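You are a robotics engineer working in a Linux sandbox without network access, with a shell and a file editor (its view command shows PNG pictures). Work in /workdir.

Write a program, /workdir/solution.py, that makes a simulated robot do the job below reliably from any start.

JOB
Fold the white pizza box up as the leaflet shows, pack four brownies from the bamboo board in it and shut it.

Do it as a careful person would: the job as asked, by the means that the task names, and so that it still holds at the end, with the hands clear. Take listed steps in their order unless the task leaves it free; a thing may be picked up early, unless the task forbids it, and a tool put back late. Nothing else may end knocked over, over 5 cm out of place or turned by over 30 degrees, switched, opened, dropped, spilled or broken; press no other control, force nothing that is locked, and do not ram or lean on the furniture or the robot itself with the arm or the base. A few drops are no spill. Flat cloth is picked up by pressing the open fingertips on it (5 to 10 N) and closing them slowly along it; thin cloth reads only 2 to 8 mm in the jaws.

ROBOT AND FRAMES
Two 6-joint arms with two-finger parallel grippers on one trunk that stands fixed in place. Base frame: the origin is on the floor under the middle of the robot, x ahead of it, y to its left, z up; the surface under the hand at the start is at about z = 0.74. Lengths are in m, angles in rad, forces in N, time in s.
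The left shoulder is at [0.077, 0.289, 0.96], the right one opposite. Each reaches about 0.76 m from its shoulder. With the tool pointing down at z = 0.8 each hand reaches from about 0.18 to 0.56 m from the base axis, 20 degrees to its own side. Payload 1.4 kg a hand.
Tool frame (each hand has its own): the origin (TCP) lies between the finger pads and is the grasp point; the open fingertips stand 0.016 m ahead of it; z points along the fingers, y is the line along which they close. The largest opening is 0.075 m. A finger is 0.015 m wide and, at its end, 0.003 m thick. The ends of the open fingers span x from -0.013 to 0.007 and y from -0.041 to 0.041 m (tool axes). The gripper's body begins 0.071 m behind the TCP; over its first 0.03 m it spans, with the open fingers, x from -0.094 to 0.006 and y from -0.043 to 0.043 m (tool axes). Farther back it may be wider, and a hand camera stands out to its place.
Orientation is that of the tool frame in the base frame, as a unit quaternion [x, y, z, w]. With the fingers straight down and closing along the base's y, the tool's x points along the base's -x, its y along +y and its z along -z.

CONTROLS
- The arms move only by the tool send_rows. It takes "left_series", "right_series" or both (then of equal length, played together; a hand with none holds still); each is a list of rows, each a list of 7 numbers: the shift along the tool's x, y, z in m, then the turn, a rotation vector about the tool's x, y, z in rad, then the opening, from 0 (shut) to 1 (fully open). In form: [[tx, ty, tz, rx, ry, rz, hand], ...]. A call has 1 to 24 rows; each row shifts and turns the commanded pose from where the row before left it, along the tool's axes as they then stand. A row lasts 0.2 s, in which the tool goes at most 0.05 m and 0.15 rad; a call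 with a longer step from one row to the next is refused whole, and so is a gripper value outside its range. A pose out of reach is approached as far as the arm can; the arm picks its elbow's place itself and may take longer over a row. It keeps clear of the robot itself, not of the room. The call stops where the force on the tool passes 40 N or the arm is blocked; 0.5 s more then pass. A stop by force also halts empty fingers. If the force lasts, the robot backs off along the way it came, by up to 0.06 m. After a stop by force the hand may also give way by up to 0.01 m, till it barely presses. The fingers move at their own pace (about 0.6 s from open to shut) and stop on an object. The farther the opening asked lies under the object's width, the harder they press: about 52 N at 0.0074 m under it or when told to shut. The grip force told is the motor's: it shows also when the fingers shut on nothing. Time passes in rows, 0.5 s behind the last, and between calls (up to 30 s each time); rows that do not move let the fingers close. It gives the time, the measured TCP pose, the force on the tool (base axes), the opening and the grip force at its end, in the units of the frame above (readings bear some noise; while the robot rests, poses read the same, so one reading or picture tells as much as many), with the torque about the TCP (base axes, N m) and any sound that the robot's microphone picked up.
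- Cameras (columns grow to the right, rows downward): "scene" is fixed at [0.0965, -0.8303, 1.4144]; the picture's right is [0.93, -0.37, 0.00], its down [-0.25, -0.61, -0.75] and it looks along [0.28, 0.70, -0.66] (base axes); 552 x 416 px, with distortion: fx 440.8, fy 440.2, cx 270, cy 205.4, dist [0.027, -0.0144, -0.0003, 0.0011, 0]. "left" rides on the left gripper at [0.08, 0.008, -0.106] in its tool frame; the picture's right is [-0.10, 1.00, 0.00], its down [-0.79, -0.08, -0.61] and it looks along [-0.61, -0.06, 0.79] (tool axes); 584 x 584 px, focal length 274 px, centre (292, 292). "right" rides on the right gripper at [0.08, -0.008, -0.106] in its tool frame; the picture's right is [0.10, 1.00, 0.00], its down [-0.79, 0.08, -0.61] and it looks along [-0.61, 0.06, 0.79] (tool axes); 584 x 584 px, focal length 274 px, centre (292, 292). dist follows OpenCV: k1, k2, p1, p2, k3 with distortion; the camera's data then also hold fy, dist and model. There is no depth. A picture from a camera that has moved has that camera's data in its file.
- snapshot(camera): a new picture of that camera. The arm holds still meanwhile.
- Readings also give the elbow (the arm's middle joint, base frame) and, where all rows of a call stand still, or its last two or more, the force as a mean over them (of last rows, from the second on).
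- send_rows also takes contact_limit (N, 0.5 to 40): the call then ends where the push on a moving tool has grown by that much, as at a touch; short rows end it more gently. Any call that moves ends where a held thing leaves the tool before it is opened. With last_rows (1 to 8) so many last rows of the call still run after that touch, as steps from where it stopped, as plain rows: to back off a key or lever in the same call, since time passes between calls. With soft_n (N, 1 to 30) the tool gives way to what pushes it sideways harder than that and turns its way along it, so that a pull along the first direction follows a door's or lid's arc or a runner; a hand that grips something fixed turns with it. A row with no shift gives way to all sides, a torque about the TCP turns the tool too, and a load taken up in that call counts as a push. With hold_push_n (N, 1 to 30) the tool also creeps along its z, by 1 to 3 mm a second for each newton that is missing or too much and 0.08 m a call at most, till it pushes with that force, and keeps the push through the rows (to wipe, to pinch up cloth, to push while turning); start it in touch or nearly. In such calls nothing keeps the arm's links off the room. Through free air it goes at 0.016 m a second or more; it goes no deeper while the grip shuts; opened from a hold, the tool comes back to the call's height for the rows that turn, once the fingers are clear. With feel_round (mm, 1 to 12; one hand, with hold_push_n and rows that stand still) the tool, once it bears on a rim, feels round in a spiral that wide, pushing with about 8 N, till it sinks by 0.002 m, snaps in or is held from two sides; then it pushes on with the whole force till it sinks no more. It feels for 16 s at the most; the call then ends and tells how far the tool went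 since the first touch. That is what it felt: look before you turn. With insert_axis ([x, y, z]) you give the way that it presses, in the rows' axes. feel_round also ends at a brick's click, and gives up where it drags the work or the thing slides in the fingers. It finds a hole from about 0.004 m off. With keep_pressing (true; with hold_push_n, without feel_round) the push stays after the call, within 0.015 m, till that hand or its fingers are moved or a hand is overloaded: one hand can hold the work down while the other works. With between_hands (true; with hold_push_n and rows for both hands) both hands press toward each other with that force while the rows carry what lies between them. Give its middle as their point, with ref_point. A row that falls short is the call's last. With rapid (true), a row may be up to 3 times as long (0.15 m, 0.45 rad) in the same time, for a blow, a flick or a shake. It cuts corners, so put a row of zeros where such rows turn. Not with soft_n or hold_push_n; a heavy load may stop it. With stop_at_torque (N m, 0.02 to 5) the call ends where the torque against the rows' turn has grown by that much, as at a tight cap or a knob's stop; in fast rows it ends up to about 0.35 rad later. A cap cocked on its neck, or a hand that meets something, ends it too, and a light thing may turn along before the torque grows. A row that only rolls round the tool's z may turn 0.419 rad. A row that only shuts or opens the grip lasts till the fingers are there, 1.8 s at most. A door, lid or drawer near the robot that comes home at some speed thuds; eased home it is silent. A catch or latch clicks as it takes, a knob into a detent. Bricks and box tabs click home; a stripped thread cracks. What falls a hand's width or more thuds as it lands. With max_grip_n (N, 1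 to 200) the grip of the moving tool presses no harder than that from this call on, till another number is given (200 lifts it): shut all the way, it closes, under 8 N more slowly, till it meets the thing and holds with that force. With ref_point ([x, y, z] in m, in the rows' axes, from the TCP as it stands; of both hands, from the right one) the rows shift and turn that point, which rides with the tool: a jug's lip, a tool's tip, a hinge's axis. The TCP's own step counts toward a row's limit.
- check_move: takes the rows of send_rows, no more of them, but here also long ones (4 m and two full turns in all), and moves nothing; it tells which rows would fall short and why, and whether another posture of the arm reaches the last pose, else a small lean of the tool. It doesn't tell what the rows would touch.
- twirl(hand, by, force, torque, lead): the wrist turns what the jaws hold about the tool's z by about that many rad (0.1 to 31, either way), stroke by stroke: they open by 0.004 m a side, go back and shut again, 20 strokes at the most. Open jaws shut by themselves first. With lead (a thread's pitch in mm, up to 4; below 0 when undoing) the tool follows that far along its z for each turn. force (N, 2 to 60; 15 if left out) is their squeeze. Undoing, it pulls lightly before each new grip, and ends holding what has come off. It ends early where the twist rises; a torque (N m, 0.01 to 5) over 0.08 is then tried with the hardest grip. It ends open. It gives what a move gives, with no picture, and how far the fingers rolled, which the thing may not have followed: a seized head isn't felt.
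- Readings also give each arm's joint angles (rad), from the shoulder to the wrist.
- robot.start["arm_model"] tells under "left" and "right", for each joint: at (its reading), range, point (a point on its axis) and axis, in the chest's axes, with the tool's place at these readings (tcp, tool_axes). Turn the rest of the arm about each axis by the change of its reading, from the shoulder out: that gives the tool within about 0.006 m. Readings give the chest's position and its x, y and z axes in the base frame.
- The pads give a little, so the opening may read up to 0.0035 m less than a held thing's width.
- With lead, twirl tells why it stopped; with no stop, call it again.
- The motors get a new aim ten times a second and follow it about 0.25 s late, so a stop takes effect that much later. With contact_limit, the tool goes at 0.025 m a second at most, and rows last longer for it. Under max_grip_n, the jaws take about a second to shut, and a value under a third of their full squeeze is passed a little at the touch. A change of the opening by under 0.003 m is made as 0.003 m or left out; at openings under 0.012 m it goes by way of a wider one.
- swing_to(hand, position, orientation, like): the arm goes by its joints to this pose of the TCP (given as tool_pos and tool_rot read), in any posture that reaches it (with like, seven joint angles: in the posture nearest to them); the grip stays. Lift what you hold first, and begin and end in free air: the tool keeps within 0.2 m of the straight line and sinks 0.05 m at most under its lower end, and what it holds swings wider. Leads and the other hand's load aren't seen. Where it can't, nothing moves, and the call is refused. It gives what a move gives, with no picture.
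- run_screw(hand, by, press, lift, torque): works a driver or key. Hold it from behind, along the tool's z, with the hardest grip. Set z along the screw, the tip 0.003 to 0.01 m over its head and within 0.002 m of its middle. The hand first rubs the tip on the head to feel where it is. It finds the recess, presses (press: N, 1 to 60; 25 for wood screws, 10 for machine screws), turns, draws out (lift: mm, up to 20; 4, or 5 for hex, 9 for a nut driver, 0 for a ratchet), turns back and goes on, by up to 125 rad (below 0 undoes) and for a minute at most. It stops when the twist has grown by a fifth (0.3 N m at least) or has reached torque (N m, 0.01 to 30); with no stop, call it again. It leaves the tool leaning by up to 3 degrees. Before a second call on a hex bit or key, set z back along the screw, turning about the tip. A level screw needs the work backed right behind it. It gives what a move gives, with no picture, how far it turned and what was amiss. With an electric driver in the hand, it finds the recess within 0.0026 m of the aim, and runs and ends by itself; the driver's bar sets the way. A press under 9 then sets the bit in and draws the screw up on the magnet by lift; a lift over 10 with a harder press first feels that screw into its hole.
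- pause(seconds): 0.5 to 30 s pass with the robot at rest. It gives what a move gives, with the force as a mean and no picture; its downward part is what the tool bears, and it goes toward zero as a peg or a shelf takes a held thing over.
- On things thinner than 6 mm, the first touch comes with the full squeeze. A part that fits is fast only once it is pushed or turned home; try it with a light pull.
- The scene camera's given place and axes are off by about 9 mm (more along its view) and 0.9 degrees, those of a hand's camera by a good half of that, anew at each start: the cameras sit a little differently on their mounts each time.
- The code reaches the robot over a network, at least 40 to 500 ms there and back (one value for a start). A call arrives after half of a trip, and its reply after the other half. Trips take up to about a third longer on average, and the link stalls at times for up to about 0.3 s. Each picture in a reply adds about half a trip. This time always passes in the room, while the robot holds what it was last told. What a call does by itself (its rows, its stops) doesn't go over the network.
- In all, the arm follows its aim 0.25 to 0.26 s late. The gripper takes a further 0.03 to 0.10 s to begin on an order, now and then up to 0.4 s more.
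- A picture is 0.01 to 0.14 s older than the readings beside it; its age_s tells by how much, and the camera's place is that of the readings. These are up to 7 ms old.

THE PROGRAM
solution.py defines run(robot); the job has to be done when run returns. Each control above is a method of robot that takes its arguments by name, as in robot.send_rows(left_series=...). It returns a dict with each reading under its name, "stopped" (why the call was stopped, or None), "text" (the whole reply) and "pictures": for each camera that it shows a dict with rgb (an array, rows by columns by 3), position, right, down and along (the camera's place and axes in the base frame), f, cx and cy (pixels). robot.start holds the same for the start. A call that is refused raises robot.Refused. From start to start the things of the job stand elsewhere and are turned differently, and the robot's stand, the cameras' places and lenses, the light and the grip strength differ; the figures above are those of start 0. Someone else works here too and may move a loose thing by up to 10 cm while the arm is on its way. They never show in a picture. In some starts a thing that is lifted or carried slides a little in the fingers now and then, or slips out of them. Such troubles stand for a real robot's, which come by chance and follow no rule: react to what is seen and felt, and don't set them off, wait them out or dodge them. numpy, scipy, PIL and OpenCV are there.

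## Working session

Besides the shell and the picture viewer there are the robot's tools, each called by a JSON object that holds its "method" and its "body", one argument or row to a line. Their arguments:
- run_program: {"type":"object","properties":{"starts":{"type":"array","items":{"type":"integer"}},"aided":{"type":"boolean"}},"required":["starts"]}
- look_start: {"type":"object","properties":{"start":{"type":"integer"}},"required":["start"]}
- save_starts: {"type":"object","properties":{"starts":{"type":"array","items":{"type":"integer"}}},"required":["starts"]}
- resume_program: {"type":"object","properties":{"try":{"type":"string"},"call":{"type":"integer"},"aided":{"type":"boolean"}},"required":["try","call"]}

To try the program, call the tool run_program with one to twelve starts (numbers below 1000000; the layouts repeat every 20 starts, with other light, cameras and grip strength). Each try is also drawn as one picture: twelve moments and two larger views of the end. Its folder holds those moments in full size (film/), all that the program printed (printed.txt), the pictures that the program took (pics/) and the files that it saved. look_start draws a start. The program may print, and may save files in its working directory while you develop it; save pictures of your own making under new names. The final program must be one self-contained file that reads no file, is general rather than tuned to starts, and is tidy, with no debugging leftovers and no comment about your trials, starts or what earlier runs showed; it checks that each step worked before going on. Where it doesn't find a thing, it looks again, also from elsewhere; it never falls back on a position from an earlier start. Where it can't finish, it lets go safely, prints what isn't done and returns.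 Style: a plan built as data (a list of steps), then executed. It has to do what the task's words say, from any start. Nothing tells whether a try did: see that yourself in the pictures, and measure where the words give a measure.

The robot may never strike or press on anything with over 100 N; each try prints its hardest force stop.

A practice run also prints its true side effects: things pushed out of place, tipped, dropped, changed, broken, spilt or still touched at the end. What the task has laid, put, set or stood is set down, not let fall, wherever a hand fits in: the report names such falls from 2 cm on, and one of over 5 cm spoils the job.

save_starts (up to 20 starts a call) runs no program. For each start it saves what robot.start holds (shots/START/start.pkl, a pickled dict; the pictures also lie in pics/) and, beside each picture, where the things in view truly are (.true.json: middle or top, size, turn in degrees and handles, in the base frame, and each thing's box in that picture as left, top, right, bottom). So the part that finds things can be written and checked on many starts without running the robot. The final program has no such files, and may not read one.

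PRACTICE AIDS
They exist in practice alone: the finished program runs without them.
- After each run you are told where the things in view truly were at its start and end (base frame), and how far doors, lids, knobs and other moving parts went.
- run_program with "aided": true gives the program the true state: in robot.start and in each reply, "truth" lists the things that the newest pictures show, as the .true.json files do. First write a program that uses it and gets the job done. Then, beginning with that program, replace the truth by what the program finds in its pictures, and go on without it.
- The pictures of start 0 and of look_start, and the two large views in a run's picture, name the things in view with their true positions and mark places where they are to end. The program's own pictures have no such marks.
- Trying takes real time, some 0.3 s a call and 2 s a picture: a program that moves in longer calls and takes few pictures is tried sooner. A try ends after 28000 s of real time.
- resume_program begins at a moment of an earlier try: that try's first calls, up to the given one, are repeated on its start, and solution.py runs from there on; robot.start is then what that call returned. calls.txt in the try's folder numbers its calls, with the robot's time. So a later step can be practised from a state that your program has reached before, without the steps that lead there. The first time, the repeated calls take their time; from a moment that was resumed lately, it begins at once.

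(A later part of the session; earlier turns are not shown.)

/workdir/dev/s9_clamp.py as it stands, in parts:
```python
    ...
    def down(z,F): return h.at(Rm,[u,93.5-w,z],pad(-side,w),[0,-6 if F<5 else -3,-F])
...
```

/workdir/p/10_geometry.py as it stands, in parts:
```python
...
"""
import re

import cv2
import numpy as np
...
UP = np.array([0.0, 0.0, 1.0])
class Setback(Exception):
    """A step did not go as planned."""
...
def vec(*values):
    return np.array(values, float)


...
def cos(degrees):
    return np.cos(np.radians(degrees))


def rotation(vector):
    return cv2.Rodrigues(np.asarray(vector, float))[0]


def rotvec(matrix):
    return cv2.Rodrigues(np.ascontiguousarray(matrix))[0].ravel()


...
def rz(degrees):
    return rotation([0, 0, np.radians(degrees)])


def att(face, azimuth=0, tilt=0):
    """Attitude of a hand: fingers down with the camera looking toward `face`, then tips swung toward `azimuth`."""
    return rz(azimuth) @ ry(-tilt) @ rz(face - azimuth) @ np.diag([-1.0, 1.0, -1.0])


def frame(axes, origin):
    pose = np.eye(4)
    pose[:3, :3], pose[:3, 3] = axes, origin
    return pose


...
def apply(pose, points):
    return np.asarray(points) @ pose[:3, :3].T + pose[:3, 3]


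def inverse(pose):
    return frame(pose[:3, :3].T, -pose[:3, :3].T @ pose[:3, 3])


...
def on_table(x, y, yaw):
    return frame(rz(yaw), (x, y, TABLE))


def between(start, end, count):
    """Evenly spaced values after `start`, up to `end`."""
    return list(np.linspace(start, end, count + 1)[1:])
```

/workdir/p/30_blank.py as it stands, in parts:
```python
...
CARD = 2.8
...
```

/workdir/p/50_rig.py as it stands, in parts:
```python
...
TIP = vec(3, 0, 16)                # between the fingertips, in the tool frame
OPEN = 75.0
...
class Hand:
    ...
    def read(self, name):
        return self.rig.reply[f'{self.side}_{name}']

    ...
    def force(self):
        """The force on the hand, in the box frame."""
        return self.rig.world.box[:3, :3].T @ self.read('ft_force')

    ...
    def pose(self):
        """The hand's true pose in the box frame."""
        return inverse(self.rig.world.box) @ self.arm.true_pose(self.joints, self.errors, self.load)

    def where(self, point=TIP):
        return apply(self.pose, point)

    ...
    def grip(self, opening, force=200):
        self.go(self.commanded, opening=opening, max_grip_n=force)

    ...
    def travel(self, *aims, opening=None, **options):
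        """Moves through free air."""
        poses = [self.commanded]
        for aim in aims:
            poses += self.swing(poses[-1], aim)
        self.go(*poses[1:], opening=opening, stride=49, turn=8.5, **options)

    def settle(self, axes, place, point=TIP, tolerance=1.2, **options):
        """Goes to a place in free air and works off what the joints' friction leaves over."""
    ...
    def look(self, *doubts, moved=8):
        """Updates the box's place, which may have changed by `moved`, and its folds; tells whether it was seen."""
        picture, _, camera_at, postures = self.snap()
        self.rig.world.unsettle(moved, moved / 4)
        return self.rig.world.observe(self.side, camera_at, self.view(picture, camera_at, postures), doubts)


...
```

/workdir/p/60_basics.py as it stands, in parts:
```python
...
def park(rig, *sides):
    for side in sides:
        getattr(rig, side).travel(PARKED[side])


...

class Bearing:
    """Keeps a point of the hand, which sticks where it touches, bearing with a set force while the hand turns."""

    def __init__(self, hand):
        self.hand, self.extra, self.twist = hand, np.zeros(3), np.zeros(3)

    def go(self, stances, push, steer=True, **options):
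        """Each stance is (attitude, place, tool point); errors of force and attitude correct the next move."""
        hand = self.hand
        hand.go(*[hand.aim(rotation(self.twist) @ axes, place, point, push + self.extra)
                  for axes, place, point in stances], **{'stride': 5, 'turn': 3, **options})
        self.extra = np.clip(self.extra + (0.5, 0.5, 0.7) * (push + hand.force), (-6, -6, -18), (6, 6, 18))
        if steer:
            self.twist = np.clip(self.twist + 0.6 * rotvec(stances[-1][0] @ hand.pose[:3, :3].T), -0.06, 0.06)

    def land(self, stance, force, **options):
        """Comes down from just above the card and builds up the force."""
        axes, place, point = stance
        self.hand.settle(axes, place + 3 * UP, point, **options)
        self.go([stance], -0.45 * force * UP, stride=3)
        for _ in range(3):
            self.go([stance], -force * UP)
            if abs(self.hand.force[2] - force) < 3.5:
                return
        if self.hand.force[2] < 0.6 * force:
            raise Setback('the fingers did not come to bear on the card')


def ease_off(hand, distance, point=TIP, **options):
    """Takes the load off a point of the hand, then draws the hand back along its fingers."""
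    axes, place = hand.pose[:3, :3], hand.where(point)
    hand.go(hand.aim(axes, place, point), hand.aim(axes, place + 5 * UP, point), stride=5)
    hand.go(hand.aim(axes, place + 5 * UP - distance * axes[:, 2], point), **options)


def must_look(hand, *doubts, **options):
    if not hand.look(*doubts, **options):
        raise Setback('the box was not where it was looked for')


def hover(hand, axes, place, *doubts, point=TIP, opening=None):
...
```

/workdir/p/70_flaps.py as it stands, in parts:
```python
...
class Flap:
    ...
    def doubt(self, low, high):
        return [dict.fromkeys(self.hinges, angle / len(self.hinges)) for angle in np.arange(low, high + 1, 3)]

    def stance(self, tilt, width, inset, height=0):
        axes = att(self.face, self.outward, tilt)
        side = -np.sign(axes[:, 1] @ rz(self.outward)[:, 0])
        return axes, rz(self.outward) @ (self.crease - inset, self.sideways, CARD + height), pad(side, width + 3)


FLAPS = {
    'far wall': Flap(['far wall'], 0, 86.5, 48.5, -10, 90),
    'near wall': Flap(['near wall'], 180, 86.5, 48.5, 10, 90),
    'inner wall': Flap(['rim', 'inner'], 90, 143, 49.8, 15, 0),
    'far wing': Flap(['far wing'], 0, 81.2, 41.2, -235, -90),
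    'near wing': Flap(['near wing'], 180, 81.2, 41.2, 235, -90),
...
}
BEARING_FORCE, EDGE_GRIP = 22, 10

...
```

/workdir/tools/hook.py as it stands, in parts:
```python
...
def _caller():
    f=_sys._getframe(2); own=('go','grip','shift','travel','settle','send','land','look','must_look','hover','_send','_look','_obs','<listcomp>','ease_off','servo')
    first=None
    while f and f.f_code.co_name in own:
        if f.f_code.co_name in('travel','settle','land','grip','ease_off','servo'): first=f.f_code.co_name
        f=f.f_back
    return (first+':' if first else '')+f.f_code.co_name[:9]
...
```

```bash
cd /workdir; cat w/s4.py w/s5.py w/s6.py w/s9.py; cat tools/full.py; cat full.txt | head -30
```

```text
def hold_near(g,v=25):
    h=g.L; Rm=att(-90,-90,20); side=np.sign(Rm[0,1]); g.snap('scene')
    def at(w,dz=0,d=5,F=0): return h.at(Rm,[d-86.5,v,2.8+dz],pad(side,w),[0,0,-F])
    h.travel(at(50,75),opening=50,max_grip_n=200); h.go(at(50,45)); h.look(); h.go(at(50,3),step=15,tag='at')
    h.go([at(w,2,d) for w,d in ((42,5),(34,4),(26,4),(18,3),(10,2),(3,1.4))],[42,34,26,18,10,0],max_grip_n=20,tag='pinch'); h.grip(0,20,tag='pinch')
    h.go(at(3,0,1.4,8),tag='press')
def drop_near(g,v=25):
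    h=g.L; Rm=att(-90,-90,20); side=np.sign(Rm[0,1])
    def at(w,dz=0,d=5,F=0): return h.at(Rm,[d-86.5,v,2.8+dz],pad(side,w),[0,0,-F])
    h.go([at(3,3,1.4),at(24,4,12)],[0,24],max_grip_n=200,tag='let go'); h.go(at(24,85,12),step=20,tag='up')
def press_ears(g,lean=42,s=20,F=28):
    h=g.R; Rm=att(-90,90,lean); w=60; side=np.sign(Rm[0,1]); ear='far back ear'
    pt=A([-0.5-0.65*s,side*(w/2+3+0.36*s),16-s])
    def at(a,dz=0,f=0): p=on_panel(g,ear,(127.5,-135.2),-1.4,far=a); return h.at(Rm,[p[0],-90,p[2]+dz],pt,[0,0,-f])
    a0=g.ang['far']
    h.travel(at(a0,40),opening=w,max_grip_n=200); h.look('e0'); h.go([at(a0,10),at(a0,0)],step=8,tag='at')
    h.go(at(a0,0,5),step=4,tag='touch')
    for A_ in ((56,60,65),(70,75,80),(85,90,90)): h.go([at(a,0,5+(a-52)*0.15) for a in A_],step=5,tag='in')
    P=h.at(Rm,[0,-90,42],pt*[1,0,1],[0,0,-F]); h.go(P,step=5,tag='press'); g.snap('right','e1'); g.snap('scene','e2')
def roll_over(g,u=-30):
    h=g.L; R0=att(0,0,22); side=np.sign(R0[1,1]); g.snap('scene')
    def corner(f):
        p=on_panel(g,'front',(u,139.7),front=f); q=on_panel(g,'rim',(u,146.5),front=f); return p if p[1]>q[1] else q
    def up(f,gap=0,dz=0,push=None): return h.at(R0,corner(f)+[0,gap,dz],pad(side,75,16-11),push)
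    def load(f,radial=2,r=50): return rx(f)@[0,-radial,7*min(f,0.38*f+8)/r]
    def at(z,t,w,Fv=7,Fz=1.5,v=93): return h.at(rx(-t)@R0,[u,v,z],pad(side,w),[0,-Fv,-Fz]),w
    def path(*P,**kw): h.go([p[0] for p in P],[p[1] for p in P],**{'step':5,'turn':4,**kw})
    f0=g.ang['front']
    h.travel(up(f0,6,80),opening=75,max_grip_n=200); h.look()
    h.go([up(f0,6),up(f0,0)],step=12,tag='behind')
    h.go([up(f,push=load(f)) for f in np.linspace(f0,70,6)],step=5,tag='lift')
    h.go([up(f,push=load(f)) for f in (75,80,85,90,90)],step=5,tag='lift'); g.snap('scene','f')
    path(at(40,10,75),at(40,25,75),at(40,40,75),tag='tilt')
    path(at(40,40,62),at(40,40,52),at(40,40,52),tag='over',max_grip_n=30); g.snap('scene','r0')
    path(at(40,30,49),at(40,20,46,6,2),tag='roll')
    path(at(40,10,44,5,3),at(39,0,42,4,4),tag='roll'); g.snap('scene','r1')
    path(at(30,0,37,3,5),at(22,0,29,3,5),tag='roll')
    path(at(16,0,20,2,5),at(14,0,15,2,5),tag='roll'); g.snap('scene','r2')
    path(at(13,0,9,1,3),at(13,0,9,1,3),tag='roll',max_grip_n=12); h.grip(0,12,tag='click'); g.snap('scene','r3')
def seat(g,u=66):
    h=g.R; X=h.true(); now=h.where(); h.go([h.at(X[:3,:3],now),h.at(X[:3,:3],now+[0,0,8])],step=5,tag='off'); h.shift([0,-10,45]); g.snap('scene')
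    Rm=att(-70,145,15)
    def at(z,F=0): return h.at(Rm,[u,86.5,z],TIP,[0,0,-F])
    h.travel(h.at(Rm,[95,-40,80]),h.at(Rm,[85,40,75]),at(72),opening=0,max_grip_n=10); h.look('s0'); h.go([at(58),at(53)],step=5,tag='at')
    for F in (6,12,18,24,30): h.go(at(52-F/12,F),step=3,tag='press')
    g.snap('right','s1'); say(g.news())
    h.go([at(52),at(58)],step=4,tag='off'); h.go(at(80)); h.travel(h.at(Rm,[85,40,80]),h.at(Rm,[95,-40,90]))
    g.L.go([g.L.cmd]*2,22,max_grip_n=200,tag='ease'); g.snap('left'); say(g.news())
def sync(g,n): hand(g,n).sync()
def front_pose(g,deg=0,dz=0,F=0,dv=0,u=-30):
    E=A([0,92.9,0]); Q=rx(-deg); return g.L.at(Q@att(0,0,22),E+Q@(A([u,88.1,15+dz])-E)+[0,dv,0],TIP,[0,0,-F])
def hold_front(g):
    h=g.L; g.snap('scene'); h.travel(front_pose(g,0,70),opening=34,max_grip_n=200); h.look(); h.go(front_pose(g),step=15); h.grip(0,15,tag='pinch')
def drag(g,to):
    h=g.L; g.B=T(rz(to[2]),[to[0],to[1],0.74]); h.go(front_pose(g),step=8,turn=2,tag='drag'); g.snap('scene'); h.show()
def drop_front(g):
    h=g.L; h.go([h.cmd]*2,30,max_grip_n=200); h.shift([0,0,75],tag='up')
def mix(a,b,n): return list(np.linspace(a,b,n+1)[1:])
def lift_lid(g):
    L,R=g.L,g.R; g.snap('scene'); Rm=att(-105,75,45)
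    def at(b,l,out=1): p=on_panel(g,'lid',(0,-288),out,back=b,lid=l); p[2]=max(p[2],35); return R.at(Rm,p,A([7,0,16]))
    R.travel(R.at(att(-80,70,15),[0,-365,120]),opening=0,max_grip_n=10)
    L.go([front_pose(g,d) for d in (5,10,15)],turn=3,tag='tilt')
    R.go([R.at(att(-100,70,35),[0,-345,40]),R.at(Rm,[0,-310,35]),R.at(Rm,[0,-283,35])],step=15,tag='under')
    L.go([front_pose(g,d) for d in (10,5,0)]+[front_pose(g,0,0,4)],turn=3,tag='level'); g.peek('scene','right')
    R.go([at(*p) for p in mix((5,5),(45,13),5)],step=15,tag='lift'); g.peek('scene','right','left')
    R.go([at(*p) for p in mix((45,13),(82,16),5)],step=15,tag='lift'); g.peek('scene','right','left')
    R.go([at(*p) for p in mix((82,16),(40,6),5)]+[at(36,4,25)],step=20,tag='off'); g.peek('scene','right','left')
NOSE=A([3,0,16])
def hold_rim(g):
    L=g.L; Lm=att(0,-90,50); g.snap('scene')
    L.travel(L.at(Lm,[0,115,100]),opening=0,max_grip_n=10); L.look(); L.go([L.at(Lm,[0,87,62]),L.at(Lm,[0,87,54])],step=8,tag='at')
    L.go(L.at(Lm,[0,87,53],push=[0,0,-20]),step=4,tag='press'); g.peek('left')
def shut(g):
    R=g.R; g.snap('scene'); b0,l0=g.ang['back'],g.ang['lid']
    def at(b,l,s,t,w,out=1.5):
        F=max(0,min(l-l0,13+0.38*(l-13)))*7/s; az=np.interp(t,[42,55],[90,70])
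        return R.at(att(az-90,az,t),on_panel(g,'lid',(0,-140-s),out,back=b,lid=l),pad(1,w+3),F*normal(g,'lid',back=b,lid=l))
    R.travel(at(b0,l0,140,55,0,25),opening=0); R.go(at(b0,l0,140,55,0),step=10,tag='behind')
    def leg(*P,**kw): R.go([at(*p) for p in P],[p[4] for p in P],step=10,turn=4,max_grip_n=200,**kw); g.peek('scene','left')
    way=[(b0,l0,140,55,0),(90,15,110,55,0),(90,22,75,55,30),(90,32,55,52,64),(90,48,52,46,64),(90,62,50,41,64)]
    for a,b in zip(way,way[1:]): leg(*mix(a,b,4),tag='push')
    g.snap('scene','c0'); g.snap('left','c1'); g.snap('right','c2')
def fixd(g): g.R.d=A([-1.5,-2,-0.4])/1000
def tuck(g,r=22):
    L,R=g.L,g.R; Lm=att(0,-90,50); l0,f0=g.ang['lid'],g.ang['flap']; Rm=att(0,90,41)
    def spot(l,f,out=2): return on_panel(g,'flap',(0,-313.4-r),out,back=90,lid=l,flap=f)
    def leg(l,f):
        F=max(0,f-f0)*2.2/r*normal(g,'flap',back=90,lid=l,flap=f)
        return {L:(Lm,spot(l,f),TIP,F,0),R:(Rm,[0,-93.5,32],pad(-1,64),[0,-F[1],-2],64)}
    L.go([L.at(Lm,[0,87,53]),L.at(Lm,[0,92,60])],step=5); L.go([L.at(Lm,[0,135,80]),L.at(Lm,[0,125,135])],step=15,tag='round'); g.peek('scene','left')
    l0=g.ang['lid']
    if l0>72: raise Stop()
    L.go([L.at(Lm,spot(l0,f0,15)),L.at(Lm,spot(l0,f0))],step=8,tag='on')
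    bias=g.servo([leg(*p) for p in mix((l0,f0),(68,80),3)],tag='tuck'); g.peek('scene','left')
    g.servo([leg(*p) for p in mix((68,80),(72,106),4)],tag='tuck',bias=bias); g.peek('scene','left')
    g.servo([leg(*p) for p in mix((72,106),(81,103),4)],tag='tuck',bias=bias); g.peek('scene','left'); g.snap('left','t0'); say(bias.values())
    g.send({L:L.rows([L.at(Lm,spot(81,90)+[0,0,2]),L.at(Lm,spot(81,90,20)+[0,0,10])],0,4),R:R.rows([R.at(Rm,[0,-93.5,32],pad(-1,64))],64,4)},'off'); g.peek('scene','left')
def press_lid(g):
    L,R=g.L,g.R; Lm=att(0,-90,30)
    L.go([L.at(Lm,[0,105,105]),L.at(Lm,[0,65,100])],step=15); L.go([L.at(Lm,[0,68,75]),L.at(Lm,[0,70,62],push=[0,0,-3]),L.at(Lm,[0,70,52],push=[0,0,-6])],step=4,tag='down'); g.peek('scene')
    L.go(L.at(Lm,[0,70,51],push=[0,0,-15]),step=4,tag='press'); g.peek('scene')
    L.go([L.at(Lm,[0,70,52]),L.at(Lm,[0,80,120])],step=10,tag='off'); R.shift([0,-10,5]); R.back(100); g.peek('scene'); g.note(g.r.pause(seconds=20)); g.peek('scene','left','right')
CARRY=att(-90,-90,35)
def pack(g,slot):
    h=g.L; h.travel(T(CARRY,[0.38,0.11,0.90]),opening=68,max_grip_n=200); g.snap('left')
    b=min([t for t in g.brownies if t['centre'][1]>-0.04],key=lambda t:t['centre'][1]); yaw=(b['yaw']+45)%90-45
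    W=np.linalg.inv(g.B)@T(rz(yaw),b['centre']); Rw=W[:3,:3]@CARRY; c=W[:3,3]*1000; tip=A([0,-3,-5.])
    h.travel(h.at(Rw,c+tip+[0,0,45])); g.snap('left'); h.go([h.at(Rw,c+tip+[0,0,12]),h.at(Rw,c+tip)],step=12,tag='at'); h.grip(0,3,tag='grip')
    h.go(h.at(Rw,c+tip+[0,0,15]),step=8); h.go([h.at(Rw,c+tip+[0,0,48]),h.at(CARRY,[slot[0],110,68])],step=20,tag='carry'); h.look()
    h.go([h.at(CARRY,[slot[0],slot[1]-3,66]),h.at(CARRY,[slot[0],slot[1]-3,20])],step=15); g.snap('left'); h.go(h.at(CARRY,[slot[0],slot[1]-3,7]),step=5,tag='down')
    h.go([h.cmd]*2,h.width+9,tag='open',max_grip_n=200); h.go(h.at(CARRY,[slot[0],slot[1]+15,85]),step=15); g.snap('left')
    say([(fmt(xf(np.linalg.inv(g.B),A(t['centre']))*1000),t['yaw'],t['tilt']) for t in g.brownies if t['centre'][1]<-0.04])
def repinch(g): g.L.go(front_pose(g,0,70),30,step=15)
def let_rim(g): L=g.L; L.go([L.at(att(0,-90,50),[0,87,53]),L.at(att(0,-90,50),[0,92,62])],step=5); L.shift([0,20,50])
def check(g,n): g.snap(hand(g,n).name); say(g.news())
def lift_r(g): lift(g.R,70)
PACK=[(pack,(33,-33)),(pack,(-33,-33)),(pack,(33,33)),(pack,(-33,33))]
FLAPS.update({'far wing':(0,81.2,41.2,-235,-90,('far wing',)),'near wing':(180,81.2,41.2,235,-90,('near wing',))})
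def up(g,n,mm=80,w=None): hand(g,n).shift([0,0,mm],opening=w)
def fold_flat(g,name,top=160,d=48,r=26):
    h=g.R; at=flap_pose(h,name); g.snap('scene'); a0=g.ang[name]
    def tw(a):
        x,z=d+r*cos(a)+1.4*sin(a),r*sin(a)-1.4*cos(a)-1.4; return np.degrees(np.arctan2(z,x)),np.hypot(x,z)
    h.travel(at(0,75,d,70),opening=75,max_grip_n=200); h.go(at(0,75,d,45)); h.look(); dz=press_in(h,at,-1,75,d)
    P=[(6,74),(12,72)]+[tw(a) for a in np.arange(70,top+1,10)]
    for i in range(0,len(P),3): h.go([at(t,w,d,dz,19) for t,w in P[i:i+3]],[w for t,w in P[i:i+3]],turn=3,max_grip_n=30,tag='fold')
    P=P[-2::-2]+[(0,75)]; h.go([at(t,w,d,dz,12) for t,w in P],[w for t,w in P],turn=4,max_grip_n=200,tag='open')
    h.go(at(0,75,d,4),step=4); h.go(at(0,75,d,80),tag='up'); g.snap('scene'); say(g.news())
exec(open('tools/dry.py').read()); exec(open('solution.py').read().strip().split('\n')[-1])
Rig.snap=lambda g,*a:None; Rig.peek=lambda g,*a:None
_n=Rig.note
def note(g,r,m=True): _n(g,r,m); g.brownies=[dict(centre=[0.42,0.15,0.762],yaw=-80)]
Rig.note=note
_at=Hand.at; Hand.at=lambda s,Rm,p,pt=TIP,push=None:_at(s,Rm,p,pt)
g=rig(HOME,ang={'far':52,'near':52,'front':39,'back':35})
for st in STEPS:
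    if st[0] is raise_side: g.ang.update({k:50/len(FLAPS[st[1]][5]) for k in FLAPS[st[1]][5]})
    g.r.reset()
    try: st[0](g,*st[1:])
    except Stop: print('STOP')
    w=g.r.worst; bad={k:v for k,v in w.items() if v[0]<15}
    if bad: print(st[0].__name__,*st[1:],bad)
(slide,(0.38,-0.2,0)),(raise_side,'near'),(raise_side,'far'),(slide,),(park,'R'),(pin,'L far'),(fold_ear,'near back ear'),(via,'R',-90,(-40,-150,110)),(check,'R'),(unpin,'L'),(pin,'L near'),(fold_ear,'far back ear'),(check,'R'),(via,'R',-90,(60,-150,110)),(via,'R',90,(95,-125,100)),(fold_ear,'far front ear'),(check,'R'),(via,'R',90,(95,-125,100)),(park,'R'),(unpin,'L'),(pin,'R'),(fold_ear,'near front ear'),(check,'L'),(park,'L'),(lift_r,),(raise_side,'hook'),(slide,),(curl,),(check,'R'),(pin,'R',25),(front_up,),(check,'L'),(park,'L'),(lift_r,),(slide,(0.38,-0.155,0)),(park,'R'),(hold_near,),(press_ears,),(drop_near,),(roll_over,),(seat,),(park,'R'),(repinch,),(hold_rim,),(raise_side,'far wing'),(fold_flat,'far wing',170),(raise_side,'near wing'),(fold_flat,'near wing',170),(raise_side,'flap'),(let_rim,),(hold_front,),(drag,(0.38,-0.15,0)),(lift_lid,),(drop_front,),*PACK,(hold_rim,),(shut,),(tuck,),(press_lid,)
```

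```bash
cd /workdir; ls runs | tail -8; cat runs/056_start8/log.txt | cut -c1-150 | head -130
```

```text
054_start3
054_start8
055_start1
055_start3
055_start8
056_start1
056_start3
056_start8
== survey @0 t0
23 travel:survey L(-42,13,90)  F(3,-4,-0) w75 g0 | box=(376,-173)4
25 travel:survey L(-17,89,85)  F(3,-4,-0) w75 g0 | 
survey left 222/223 s17
== centre 385 -200 @33 t56
35 look R 291/298 s0 d(1,1,-0) sd(0.9,0.9,0.2)  | 
36 land:centre R(-2,-14,7) e(-2,1,1) r(0,0,0) F(-2,-1,1) w75 g0 | 
37 land:centre R(0,-15,6) e(-1,1,1) r(0,0,-0) F(-1,-2,1) w75 g0 | 
38 land:centre R(2,-14,3) e(2,1,-0) r(0,-1,-0) F(1,0,6) w75 g0 | 
39 land:centre R(2,-15,2) e(2,0,-0) r(0,0,-0) F(1,1,15) w75 g0 | 
40 centre R(4,-25,3) e(-1,2,-0) r(1,0,1) F(-1,5,17) w75 g0 | box=(380,-183)3
41 centre R(8,-40,3) e(0,3,-0) r(1,0,1) F(0,5,14) w75 g0 | box=(384,-195)2
42 ease_off:centre R(7,-41,7) e(-1,-1,-1) r(0,0,0) F(1,0,-1) w75 g0 | box=(385,-196)2
43 ease_off:centre R(8,-41,65) e(-1,-1,-2) r(0,0,0) F(0,1,-1) w75 g0 | 
45 look R 294/295 s1 d(-1,3,1) sd(0.9,0.9,0.2)  | 
== raise_flap near wall @45 t0
47 look R 224/224 s0 d(0,1,0) sd(0.9,1.2,0.2)  | 
48 raise_fla R(-73,-11,18) e(0,-1,1) r(0,0,-0) F(-1,0,1) w65 g0 | 
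49 look R 188/194 s0 d(0,0,-0) sd(0.8,1.0,0.2)  | 
50 land:raise_fla R(-74,-11,7) e(0,-1,1) r(0,0,0) F(0,0,0) w65 g0 | 
51 land:raise_fla R(-78,-9,2) e(-5,1,-1) r(0,1,0) F(-3,0,16) w65 g0 | 
52 land:raise_fla R(-78,-8,3) e(-4,2,-0) r(0,1,0) F(1,0,21) w65 g1 | 
53 grip:raise_fla R(-77,-10,2) e(-3,0,-0) r(0,1,-0) F(0,-1,22) w51 g11 | box=(382,-195)2
54 roll_edge R(-84,-9,2) e(-10,1,-1) r(1,2,-0) F(-2,2,20) w51 g10 | N=9
55 roll_edge R(-84,-9,2) e(-11,1,-1) r(0,2,-0) F(-1,-1,16) w50 g9 | N=13
56 roll_edge R(-80,-6,0) e(-6,4,-3) r(2,1,-0) F(1,-1,15) w30 g0 | N=1 box=(379,-194)3
57 roll_edge R(-74,-10,10) e(0,0,0) r(0,0,-0) F(1,0,-1) w40 g0 | box=(378,-193)3
58 raise_fla R(-75,-12,54) e(-1,-2,1) r(0,0,-0) F(-1,-1,1) w65 g0 | 
60 look R 236/237 s1 d(-7,1,0) sd(0.9,1.2,0.2)  | 
61 raise_fla R(-74,-11,17) e(-1,-1,0) r(0,0,0) F(-1,-1,2) w65 g0 | 
62 look R 172/190 s1 d(0,1,0) sd(0.8,1.0,0.2)  | 
63 land:raise_fla R(-73,-12,6) e(0,-2,0) r(0,0,0) F(0,-1,1) w65 g0 | 
64 land:raise_fla R(-73,-9,5) e(0,-1,-0) r(0,0,0) F(0,-1,1) w65 g0 | 
65 land:raise_fla R(-76,-8,2) e(-3,2,-0) r(1,1,-0) F(-1,1,12) w65 g0 | 
66 land:raise_fla R(-77,-9,2) e(-3,1,-1) r(1,1,-0) F(-1,-1,27) w65 g0 | 
67 land:raise_fla R(-77,-8,2) e(-3,2,-1) r(1,1,-0) F(1,2,18) w65 g0 | 
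68 land:raise_fla R(-76,-7,2) e(-3,3,-0) r(1,1,-0) F(0,1,24) w65 g0 | 
69 grip:raise_fla R(-75,-7,3) e(-1,3,-0) r(1,0,0) F(2,0,23) w53 g12 | box=(375,-193)3
70 roll_edge R(-82,-8,2) e(-9,2,-1) r(1,2,-0) F(-3,0,20) w52 g10 | N=10
71 roll_edge R(-80,-7,2) e(-6,3,-1) r(1,2,-0) F(1,2,23) w52 g9 | N=15
72 roll_edge R(-83,-8,2) e(-9,2,-1) r(1,2,-0) F(0,-1,16) w52 g8 | N=21
73 roll_edge R(-74,3,-3) e(-1,13,-6) r(4,1,0) F(3,0,12) w20 g0 | N=6 box=(375,-191)2
74 roll_edge R(-73,-10,10) e(0,0,0) r(0,0,-0) F(1,0,-1) w30 g0 | box=(385,-192)1
75 raise_fla R(-73,-12,51) e(1,-2,-2) r(0,0,0) F(1,1,-0) w65 g0 | 
77 look R 221/222 s2 d(7,1,-2) sd(1.0,1.2,0.2)  | 
78 raise_fla R(-74,-13,16) e(-1,-3,-0) r(0,0,0) F(0,0,1) w68 g0 | 
79 look R 165/182 s0 d(0,0,-0) sd(0.8,1.0,0.2)  | 
80 land:raise_fla R(-74,-12,6) e(0,-2,0) r(0,0,0) F(0,0,1) w68 g0 | 
81 land:raise_fla R(-74,-10,5) e(-1,-2,-1) r(0,0,0) F(-1,-1,1) w68 g0 | 
82 land:raise_fla R(-75,-7,3) e(-2,3,-0) r(1,1,-0) F(0,0,7) w68 g0 | 
83 land:raise_fla R(-75,-9,2) e(-2,1,-1) r(1,1,-0) F(-1,0,27) w68 g0 | 
84 land:raise_fla R(-74,-7,2) e(-1,3,-1) r(1,0,-0) F(0,2,23) w68 g0 | 
85 grip:raise_fla R(-71,-8,2) e(2,2,-0) r(1,0,0) F(1,0,21) w55 g8 | N=7 box=(384,-191)1
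86 roll_edge R(-77,-9,2) e(-4,1,-1) r(0,1,-0) F(-2,0,23) w55 g7 | N=12
87 roll_edge R(-78,-8,2) e(-4,2,-1) r(0,1,-0) F(0,0,20) w54 g6 | N=16
88 roll_edge R(-79,-8,2) e(-5,2,-1) r(1,1,-0) F(0,0,20) w52 g6 | N=20
89 roll_edge R(-75,-4,-1) e(-1,6,-4) r(2,1,0) F(3,1,14) w34 g0 | N=7 box=(385,-191)1
90 roll_edge R(-76,-10,10) e(-2,0,-0) r(0,0,-0) F(1,1,-0) w44 g0 | box=(386,-191)1
91 raise_fla R(-74,-9,53) e(-1,1,-0) r(0,1,0) F(2,1,-0) w65 g0 | 
93 look R 221/222 s0 d(1,1,0) sd(1.0,1.2,0.2)  | 
94 raise_fla R(-73,-9,17) e(0,1,0) r(0,0,0) F(0,0,0) w68 g0 | 
95 look R 180/185 s0 d(0,0,-0) sd(0.8,1.0,0.2)  | 
96 land:raise_fla R(-73,-9,7) e(1,1,1) r(0,0,0) F(0,0,0) w68 g0 | 
97 land:raise_fla R(-74,-9,5) e(0,1,-0) r(0,0,0) F(0,1,1) w68 g0 | 
98 land:raise_fla R(-78,-9,2) e(-5,1,-1) r(1,1,-0) F(-2,0,10) w68 g0 | 
99 land:raise_fla R(-76,-9,3) e(-2,1,0) r(1,1,0) F(2,-1,22) w68 g0 | 
100 grip:raise_fla R(-73,-8,3) e(0,2,-0) r(1,0,0) F(2,-1,21) w51 g8 | N=8 box=(384,-190)1
101 roll_edge R(-82,-9,2) e(-8,1,-1) r(0,2,0) F(-2,1,22) w51 g7 | N=12
102 roll_edge R(-82,-9,2) e(-9,1,-1) r(1,2,-0) F(-1,0,21) w51 g7 | N=15
103 roll_edge R(-83,-9,2) e(-10,1,-1) r(1,2,-0) F(0,0,17) w48 g7 | N=18
104 roll_edge R(-81,-6,-1) e(-8,4,-3) r(2,2,-0) F(2,1,15) w29 g0 | N=4 box=(383,-189)0
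105 roll_edge R(-74,-11,10) e(-1,-1,0) r(0,0,-0) F(3,1,-2) w39 g0 | N=5 box=(392,-190)-1
106 raise_fla R(-73,-8,52) e(0,2,-1) r(0,0,-0) F(2,1,-1) w66 g0 | 
108 look R 220/221 s2 d(6,0,-2) sd(1.0,1.2,0.2) N~0/5 | 
109 raise_fla R(-73,-8,15) e(0,2,-2) r(0,0,0) F(-1,0,1) w69 g0 | 
110 look R 154/183 s0 d(0,0,-0) sd(0.8,1.0,0.2)  | 
111 land:raise_fla R(-74,-9,5) e(-1,1,-1) r(0,0,0) F(0,0,1) w69 g0 | 
112 land:raise_fla R(-75,-7,2) e(-2,3,-0) r(1,1,-0) F(-1,1,15) w68 g0 | 
113 land:raise_fla R(-76,-7,3) e(-2,3,-0) r(1,1,0) F(-1,-1,23) w69 g0 | 
114 grip:raise_fla R(-71,-6,3) e(3,4,0) r(1,0,1) F(1,-1,18) w53 g8 | N=8 box=(390,-190)-1
115 roll_edge R(-80,-7,2) e(-6,3,-1) r(1,2,0) F(-1,1,22) w50 g7 | N=15 box=(391,-190)-1
116 roll_edge R(-81,-8,2) e(-8,2,-0) r(1,2,0) F(0,-1,18) w50 g8 | N=14
117 roll_edge R(-82,-8,2) e(-9,2,-1) r(1,2,-0) F(-1,0,20) w50 g7 | N=19
118 roll_edge R(-80,-4,-1) e(-6,6,-4) r(2,1,-0) F(1,0,14) w28 g0 | N=4 box=(390,-190)-2
119 roll_edge R(-76,-10,9) e(-2,0,-1) r(0,0,-0) F(0,-1,-2) w38 g0 | N=6 box=(395,-191)-3
120 raise_fla R(-72,-11,52) e(1,-1,-1) r(0,0,-0) F(1,1,0) w65 g0 | 
122 look R 222/222 s2 d(4,-1,-2) sd(1.0,1.2,0.2) N~0/6 | 
123 raise_fla R(-72,-11,15) e(2,-1,-2) r(0,0,0) F(0,0,0) w68 g0 | 
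124 look R 167/183 s0 d(0,0,-0) sd(0.8,1.0,0.2)  | 
125 land:raise_fla R(-73,-9,4) e(1,1,-1) r(0,0,0) F(-1,0,1) w68 g0 | 
126 land:raise_fla R(-73,-10,6) e(1,0,-1) r(0,0,0) F(0,1,-2) w68 g0 | 
127 land:raise_fla R(-77,-7,3) e(-4,3,-0) r(1,1,-0) F(-1,1,14) w68 g0 | 
128 land:raise_fla R(-76,-8,3) e(-2,2,-0) r(1,1,-0) F(0,0,26) w68 g0 | 
129 land:raise_fla R(-76,-8,3) e(-3,2,-0) r(1,1,-0) F(-1,0,23) w68 g0 | 
130 grip:raise_fla R(-71,-7,3) e(2,3,0) r(1,0,0) F(1,0,18) w52 g9 | N=7 box=(393,-190)-3
131 roll_edge R(-79,-7,2) e(-6,3,-0) r(1,1,-0) F(-1,1,19) w52 g8 | N=14
132 roll_edge R(-82,-9,2) e(-8,1,-1) r(1,2,-0) F(-1,-1,18) w52 g8 | N=15
133 roll_edge R(-81,-9,2) e(-7,1,-0) r(1,2,-0) F(0,-1,20) w51 g6 | N=21
134 roll_edge R(-84,-9,2) e(-10,1,-1) r(1,2,-1) F(-1,-1,16) w48 g6 | N=25 box=(394,-190)-3
135 roll_edge R(-82,-7,-1) e(-8,3,-4) r(2,2,-0) F(-1,-1,13) w31 g0 | N=7 box=(395,-190)-3
136 roll_edge R(-75,-12,10) e(-2,-2,0) r(0,0,-0) F(1,0,-1) w41 g0 | box=(405,-192)-5
137 raise_fla R(-73,-11,54) e(1,-1,1) r(0,0,0) F(1,0,-1) w65 g0 | 
139 look R 221/221 s2 d(10,-2,-1) sd(1.0,1.2,0.2)  | 
140 raise_fla R(-73,-9,18) e(0,1,1) r(0,0,0) F(-1,-1,1) w68 g0 | 
141 look R 180/188 s1 d(1,-1,-0) sd(0.8,1.0,0.2)  | 
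142 land:raise_fla R(-73,-9,6) e(1,1,0) r(0,0,0) F(0,0,2) w68 g0 | 
143 land:raise_fla R(-76,-9,2) e(-2,1,-1) r(0,1,-0) F(-2,0,14) w68 g0 | 
144 land:raise_fla R(-75,-8,3) e(-2,2,0) r(1,0,-0) F(2,-2,18) w68 g0 | 
145 land:raise_fla R(-74,-8,3) e(-1,2,-0) r(1,0,0) F(1,0,24) w68 g0 | 
146 grip:raise_fla R(-71,-8,2) e(2,2,-1) r(1,0,0) F(2,1,20) w55 g9 | box=(404,-191)-5
147 roll_edge R(-76,-8,2) e(-3,2,-0) r(1,1,0) F(-1,2,21) w55 g7 | N=15
148 roll_edge R(-77,-7,2) e(-4,3,-1) r(1,1,0) F(1,1,23) w52 g8 | box=(405,-191)-5
149 roll_edge R(-82,-9,2) e(-9,1,-1) r(1,2,-0) F(-2,1,20) w49 g7 | N=20
150 roll_edge R(-85,-10,3) e(-12,0,-0) r(1,3,-0) F(-2,-1,22) w49 g6 | N=26
151 roll_edge R(-80,-6,-2) e(-6,4,-5) r(2,2,-0) F(0,-1,10) w27 g0 | N=6 box=(405,-191)-6
152 roll_edge R(-74,-11,11) e(-1,-1,1) r(0,0,-0) F(1,1,0) w37 g0 | box=(414,-192)-7
153 raise_fla R(-73,-10,53) e(0,0,1) r(0,0,-0) F(1,1,-1) w65 g0 | 
155 look R 222/222 s2 d(8,0,-2) sd(1.0,1.2,0.2)  | 
156 raise_fla R(-72,-10,16) e(1,0,-0) r(0,0,-0) F(2,1,-1) w68 g0 | 
157 look R 169/187 s0 d(0,0,-0) sd(0.8,1.0,0.2)  | 
158 land:raise_fla R(-73,-11,8) e(1,-1,2) r(0,0,-0) F(0,0,1) w68 g0 | 
159 land:raise_fla R(-74,-10,6) e(1,-1,1) r(0,0,-0) F(0,-1,1) w68 g0 | 
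160 land:raise_fla R(-77,-9,2) e(-3,1,-0) r(1,1,-0) F(-1,0,10) w68 g0 | 
161 land:raise_fla R(-77,-10,2) e(-3,0,-1) r(1,1,-0) F(0,-1,26) w68 g0 | 
162 land:raise_fla R(-75,-10,2) e(-2,0,-1) r(1,1,-0) F(-1,1,25) w68 g0 | 
163 grip:raise_fla R(-71,-9,2) e(3,1,-1) r(0,0,-0) F(0,1,24) w54 g6 | N=8 box=(413,-192)-7
164 roll_edge R(-79,-9,2) e(-5,1,-1) r(1,2,-0) F(-2,1,18) w52 g8 | N=15 box=(414,-192)-7
165 roll_edge R(-79,-9,2) e(-6,1,-1) r(1,1,-0) F(0,1,21) w52 g7 | N=20
166 roll_edge R(-83,-9,2) e(-10,1,-1) r(1,3,-1) F(-1,1,20) w44 g11 | N=19 box=(415,-192)-7
167 roll_edge R(-73,-12,10) e(0,-2,-0) r(0,0,-0) F(2,1,-2) w54 g0 | N=9 box=(417,-193)-7
```

```bash
cd /workdir; cat runs/056_start1/log.txt | cut -c1-150 | head -70; cat runs/056_start1/printed.txt | tail -30; ls runs/056_start1 runs/056_start1/film
```

```text
== survey @0 t0
== centre 385 -200 @33 t52
35 look R 322/322 s0 d(1,0,-0) sd(0.9,0.9,0.2)  | box=(383,-185)8
36 land:centre R(-1,-14,6) e(-1,1,-0) r(0,0,0) F(-1,0,1) w75 g0 | 
37 land:centre R(-1,-15,3) e(-1,0,0) r(0,0,0) F(-1,0,6) w75 g0 | 
38 land:centre R(3,-14,3) e(3,1,-0) r(0,-1,0) F(3,1,16) w75 g0 | 
39 centre R(6,-26,3) e(-1,1,0) r(1,0,2) F(0,5,17) w75 g0 | box=(388,-196)6
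40 centre R(4,-28,3) e(-3,0,0) r(1,1,2) F(-2,6,15) w75 g0 | box=(390,-198)6
41 ease_off:centre R(2,-28,7) e(-2,0,-1) r(0,0,0) F(0,1,-1) w75 g0 | 
42 ease_off:centre R(3,-29,67) e(-3,0,-1) r(0,0,0) F(0,1,-1) w75 g0 | 
44 look R 329/329 s7 d(1,1,5) sd(0.9,0.9,0.2)  | 
45 land:centre R(-1,-16,6) e(-1,-1,0) r(0,0,-0) F(-3,0,1) w75 g0 | 
46 land:centre R(0,-15,3) e(0,0,-0) r(0,0,-0) F(-1,-1,7) w75 g0 | 
47 land:centre R(3,-16,3) e(3,-1,-0) r(0,-1,-0) F(2,0,17) w75 g0 | 
48 centre R(2,-17,3) e(-1,0,-0) r(0,0,2) F(0,2,13) w75 g0 | 
49 centre R(1,-17,3) e(-3,-1,-0) r(0,0,3) F(-1,1,16) w75 g0 | 
50 centre R(1,-17,3) e(-5,-1,0) r(0,1,3) F(-1,0,17) w75 g0 | 
51 ease_off:centre R(-1,-17,7) e(-2,0,-1) r(0,0,-0) F(1,0,-1) w75 g0 | 
52 ease_off:centre R(-1,-17,67) e(-3,0,-1) r(0,0,-0) F(-2,0,-1) w75 g0 | 
54 look R 326/326 s8 d(1,0,5) sd(0.9,0.9,0.2)  | 
55 land:centre R(-1,-16,7) e(-1,-1,1) r(0,0,-1) F(-2,1,1) w75 g0 | 
56 land:centre R(1,-15,3) e(1,0,0) r(0,0,-0) F(1,-1,6) w75 g0 | 
57 land:centre R(0,-15,3) e(0,0,0) r(0,0,-0) F(1,-1,17) w75 g0 | 
58 centre R(-2,-16,3) e(-2,-1,-0) r(0,0,2) F(1,0,15) w75 g0 | 
59 centre R(-6,-16,3) e(-7,-1,-0) r(0,1,2) F(-2,-2,15) w75 g0 | 
60 centre R(-6,-15,3) e(-12,0,0) r(0,2,1) F(-2,-1,14) w75 g0 | 
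61 ease_off:centre R(-8,-16,8) e(-2,0,0) r(0,0,0) F(-1,0,-1) w75 g0 | 
62 ease_off:centre R(-5,-14,68) e(-1,1,0) r(0,0,0) F(2,0,-0) w75 g0 | 
64 look R 327/327 s10 d(4,1,6) sd(0.9,0.9,0.2)  | 
65 land:centre R(-1,-15,7) e(-1,0,1) r(0,0,-0) F(-1,-1,0) w75 g0 | 
66 land:centre R(-1,-15,3) e(-1,0,-0) r(0,0,-0) F(-1,0,8) w75 g0 | 
67 land:centre R(0,-15,3) e(0,0,-0) r(0,0,-0) F(0,0,17) w75 g0 | 
68 centre R(-2,-16,3) e(-2,-1,0) r(0,0,2) F(0,-1,14) w75 g0 | 
69 centre R(-5,-16,3) e(-6,-1,-0) r(0,1,2) F(-2,-1,15) w75 g0 | 
70 centre R(-7,-15,3) e(-12,-1,0) r(0,2,2) F(-3,-2,16) w75 g0 | 
71 ease_off:centre R(-8,-15,8) e(-1,0,-0) r(0,0,-0) F(1,0,-2) w75 g0 | box=(389,-198)6
72 ease_off:centre R(-6,-15,68) e(-2,0,-0) r(0,0,-0) F(1,0,-1) w75 g0 | 
SETBACK the box could not be slid to its place
== end @72 t108
    
runs/056_start1:
calls.txt
data.pkl
film
film.png
log.txt
pics
printed.txt
shots.pkl
solution.py
states.pkl

runs/056_start1/film:
00_0s.png
01_11s.png
02_17s.png
03_28s.png
04_41s.png
05_47s.png
06_70s.png
07_76s.png
08_87s.png
09_98s.png
10_103s.png
11_109s.png
```

```bash
cd /workdir; python3 - <<'E'
import re
s=open('p/60_basics.py').read()
a=s.index('class Bearing:'); 
s=s[:a]+'''class Bearing:
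    """Keeps a point of the hand, which sticks where it touches, bearing with a set force while the hand turns."""

    def __init__(self, hand):
        self.hand, self.extra, self.twist = hand, np.zeros(3), np.zeros(3)

    def aim(self, axes, place, point, push):
        return self.hand.aim(rotation(self.twist) @ axes, place, point, push + self.extra)

    def go(self, stances, push, lead_in=(), **options):
        """Each stance is (attitude, place, tool point); errors of force and attitude correct the next move."""
        hand = self.hand
        hand.go(*lead_in, *[self.aim(*stance, push) for stance in stances], **{'stride': 5, 'turn': 3, **options})
        self.extra = np.clip(self.extra + (0.4, 0.4, 0.6) * (push + hand.force), (-6, -6, -18), (6, 6, 18))
        self.twist = np.clip(self.twist + 0.5 * rotvec(stances[-1][0] @ hand.pose[:3, :3].T), -0.05, 0.05)

    def land(self, stance, force):
        """Comes down from just above the card and builds up the force."""
        axes, place, point = stance
        self.hand.settle(axes, place + 3 * UP, point, tolerance=1.6)
        self.go([stance], -0.45 * force * UP, [self.hand.aim(axes, place - UP, point)] * 2, stride=3)
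        for _ in range(3):
            self.go([stance], -force * UP)
            if abs(self.hand.force[2] - force) < 3.5:
                return
        if self.hand.force[2] < 0.6 * force:
            raise Setback('the fingers did not come to bear on the card')


def ease_off(hand, distance, point=TIP, **options):
    """Takes the load off a point of the hand, then draws the hand back along its fingers."""
    axes, place = hand.pose[:3, :3], hand.where(point)
    hand.go(hand.aim(axes, place, point), hand.aim(axes, place + 5 * UP, point), stride=5)
    hand.go(hand.aim(axes, place + 5 * UP - distance * axes[:, 2], point), **options)


def must_look(hand, *doubts, **options):
    match = hand.look(*doubts, **options)
    if not match:
        raise Setback('the box was not where it was looked for')
    return match


def hover(hand, axes, place, *doubts, point=TIP, opening=None, moved=8):
    """Goes to a place over the box and looks; follows the box if that has moved."""
    for _ in range(3):
        hand.travel(hand.aim(axes, place, point), opening=opening, max_grip_n=200)
        match = must_look(hand, *doubts, moved=moved)
        if np.linalg.norm((hand.where(point) - place)[:2]) < 25:
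            return match
    raise Setback('the box does not stay in its place')


def slide(hand, spot, move, force=16):
    """Moves the box by two fingertips on its floor. It turns only while it slides, so the way may take a bend."""
    axes, bearing, yaw = att(0), Bearing(hand), np.degrees(rotvec(move[:3, :3])[2])
    bearing.land((axes, spot, TIP), force)
    start = hand.where() * (1, 1, 0) + CARD * UP
    goal = apply(move, start)
    bend = (start + goal) / 2 - vec(0, np.sqrt(max(9 * yaw ** 2 - np.sum((goal - start) ** 2) / 4, 0)), 0)
    way = [start]
    for corner in (bend, goal):
        way += between(way[-1], corner, int(np.linalg.norm(corner - way[-1]) / 22) + 1)
    lengths = np.linalg.norm(np.diff(way, axis=0), axis=1)
    press, lead, spin = force - bearing.extra[2], np.zeros(3), 0
    for place, share, length, last in zip(way[1:], np.cumsum(lengths) / lengths.sum(), lengths, way):
        drag, turned = 0.4 * force * (place - last) / length, rz(share * yaw) @ axes
        hand.go(hand.aim(rz(spin + np.clip(yaw, -1.5, 1.5)) @ rotation(bearing.twist) @ turned, place + lead, TIP,
                         drag - press * UP), stride=6, turn=2)
        lead = np.clip(lead + 0.6 * (place - hand.where()) * (1, 1, 0), -10, 10)
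        spin = np.clip(spin + 0.6 * np.degrees(rotvec(turned @ hand.pose[:3, :3].T)[2]), -1.5, 1.5)
        press -= 0.6 * (hand.force[2] - force)
    held = hand.rig.world.box @ hand.pose @ inverse(frame(axes, start - axes @ TIP))
    ease_off(hand, 60)
    hand.rig.world.state[:3] = *held[:2, 3], np.degrees(rotvec(held[:3, :3])[2])


def stands_at(rig, x, y):
    return np.all(np.abs(rig.world.state[:3] - (x, y, 0)) < (8, 8, 3.5))


def centre(rig, x, y):
    """Slides the box until it stands square at this place of the table."""
    spot = vec(0, -15, CARD)
    if stands_at(rig, x, y):
        return
    for _ in range(5):
        hover(rig.right, att(0), spot + 75 * UP, opening=OPEN)
        if stands_at(rig, x, y):
            return
        slide(rig.right, spot, inverse(rig.world.box) @ on_table(x, y, 0))
    raise Setback('the box could not be slid to its place')


# Hand, attitude, place on the floor panel and opening for holding the box down.
PINS = {'middle': ('right', att(0), (5, -25), 75), 'near': ('left', att(-65, -65, 24), (-48, 25), 60),
        'far': ('left', att(-55, -55, 28), (35, 45), 70)}


@contextmanager
def pinned(rig, name, force=20):
    """Holds the floor panel down with one hand meanwhile."""
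    side, axes, spot, opening = PINS[name]
    hand, place = getattr(rig, side), vec(*spot, CARD)
    hover(hand, axes, place - 70 * axes[:, 2], opening=opening)
    Bearing(hand).land((axes, place, TIP), force)
    yield
    ease_off(hand, 60)
    park(rig, side)


'''
open('p/60_basics.py','w').write(s)
s=open('p/10_geometry.py').read().replace('import re\n','import re\nfrom contextlib import contextmanager\n'); open('p/10_geometry.py','w').write(s)
s=open('p/70_flaps.py').read()
a=s.index('BEARING_FORCE, EDGE_GRIP')
s=s[:a]+'''BEARING_FORCE, EDGE_GRIP = 25, 13


def roll_edge_up(hand, flap, bearing, tilt):
    """Rolls the hand about the bearing fingertip, which lifts the gripped edge; briskly, for the edge creeps off."""
    width = hand.width
    place = hand.where(flap.stance(tilt, width, 0)[2]) * (1, 1, 0) + CARD * UP
    stances = [flap.stance(goal, width - 4 * (goal / 40) ** 2, 0) for goal in between(tilt, ROLL, 8)]
    bearing.go([(axes, place, point) for axes, _, point in stances], -BEARING_FORCE * UP, stride=20, turn=7,
               max_grip_n=EDGE_GRIP)
    width, axes = hand.width, hand.pose[:3, :3]
    held, opened = (flap.stance(0, gap, 0)[2] for gap in (width, width + 12))
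    place = hand.where(held)
    hand.go(hand.aim(axes, place + UP, held), hand.aim(axes, place + 7 * UP, opened), opening=[width + 3, width + 12],
            stride=12, max_grip_n=200)
ROLL=38

def close_upright(hand, flap, bearing, inset):
    """Shuts the jaws on a half raised flap and bends it past upright; tells whether the flap gave."""
    for width in (32, 22, 12):
        bearing.go([flap.stance(0, width, inset)], -18 * UP, opening=width, max_grip_n=14, stride=4)
        if hand.width > width + 7:
            hand.grip(0, EDGE_GRIP)
            return False
    hand.go(hand.aim(*flap.stance(4, 8, inset - 2), -8 * UP), hand.aim(*flap.stance(8, 3, 4)), opening=0, max_grip_n=25)
    hand.go(hand.aim(*flap.stance(19, 3, 5, 4)))
    hand.go(hand.aim(*flap.stance(0, 3, 4, 5)))
    hand.go(hand.aim(*flap.stance(0, 55, 7, 6)), opening=55, max_grip_n=200)
    return True


def raise_flap(rig, name):
    """Works a flap up stroke by stroke; it springs part of the way back after each."""
    hand, flap, bent = rig.right, FLAPS[name], False
    for _ in range(STROKES):
        axes, place, point = flap.stance(0, 65, 12, 62)
        hover(hand, axes, place, flap.doubt(0, 66), point=point, opening=65)
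        angle = flap.angle(rig)
        if bent and angle > 45:
            return
        flat, inset = angle < 4, 15 if angle < 25 else 8
        tilt, width = -3.2 if flat else -1, min(OPEN, inset + flap.length * cos(angle) + (4 if flat else 6))
        hand.go(hand.aim(*flap.stance(tilt, width, inset, 14)), opening=width)
        must_look(hand, moved=2)
        bearing = Bearing(hand)
        bearing.land(flap.stance(tilt, width, inset), BEARING_FORCE)
        hand.grip(0, 8)
        bent = angle > 33 and close_upright(hand, flap, bearing, inset)
        if not bent:
            roll_edge_up(hand, flap, bearing, tilt)
        hand.go(hand.aim(*flap.stance(0, 65, inset, 50)), opening=65)
    raise Setback(f'the {name} did not come up')
STROKES=6

'''
open('p/70_flaps.py','w').write(s)
E
sed -i "s/own=('go',/own=('pinned','go',/" tools/hook.py
./b "(survey,),(centre,385,-200),(raise_flap,'near wall'),(raise_flap,'far wall')"
```

```text
(no output)
```

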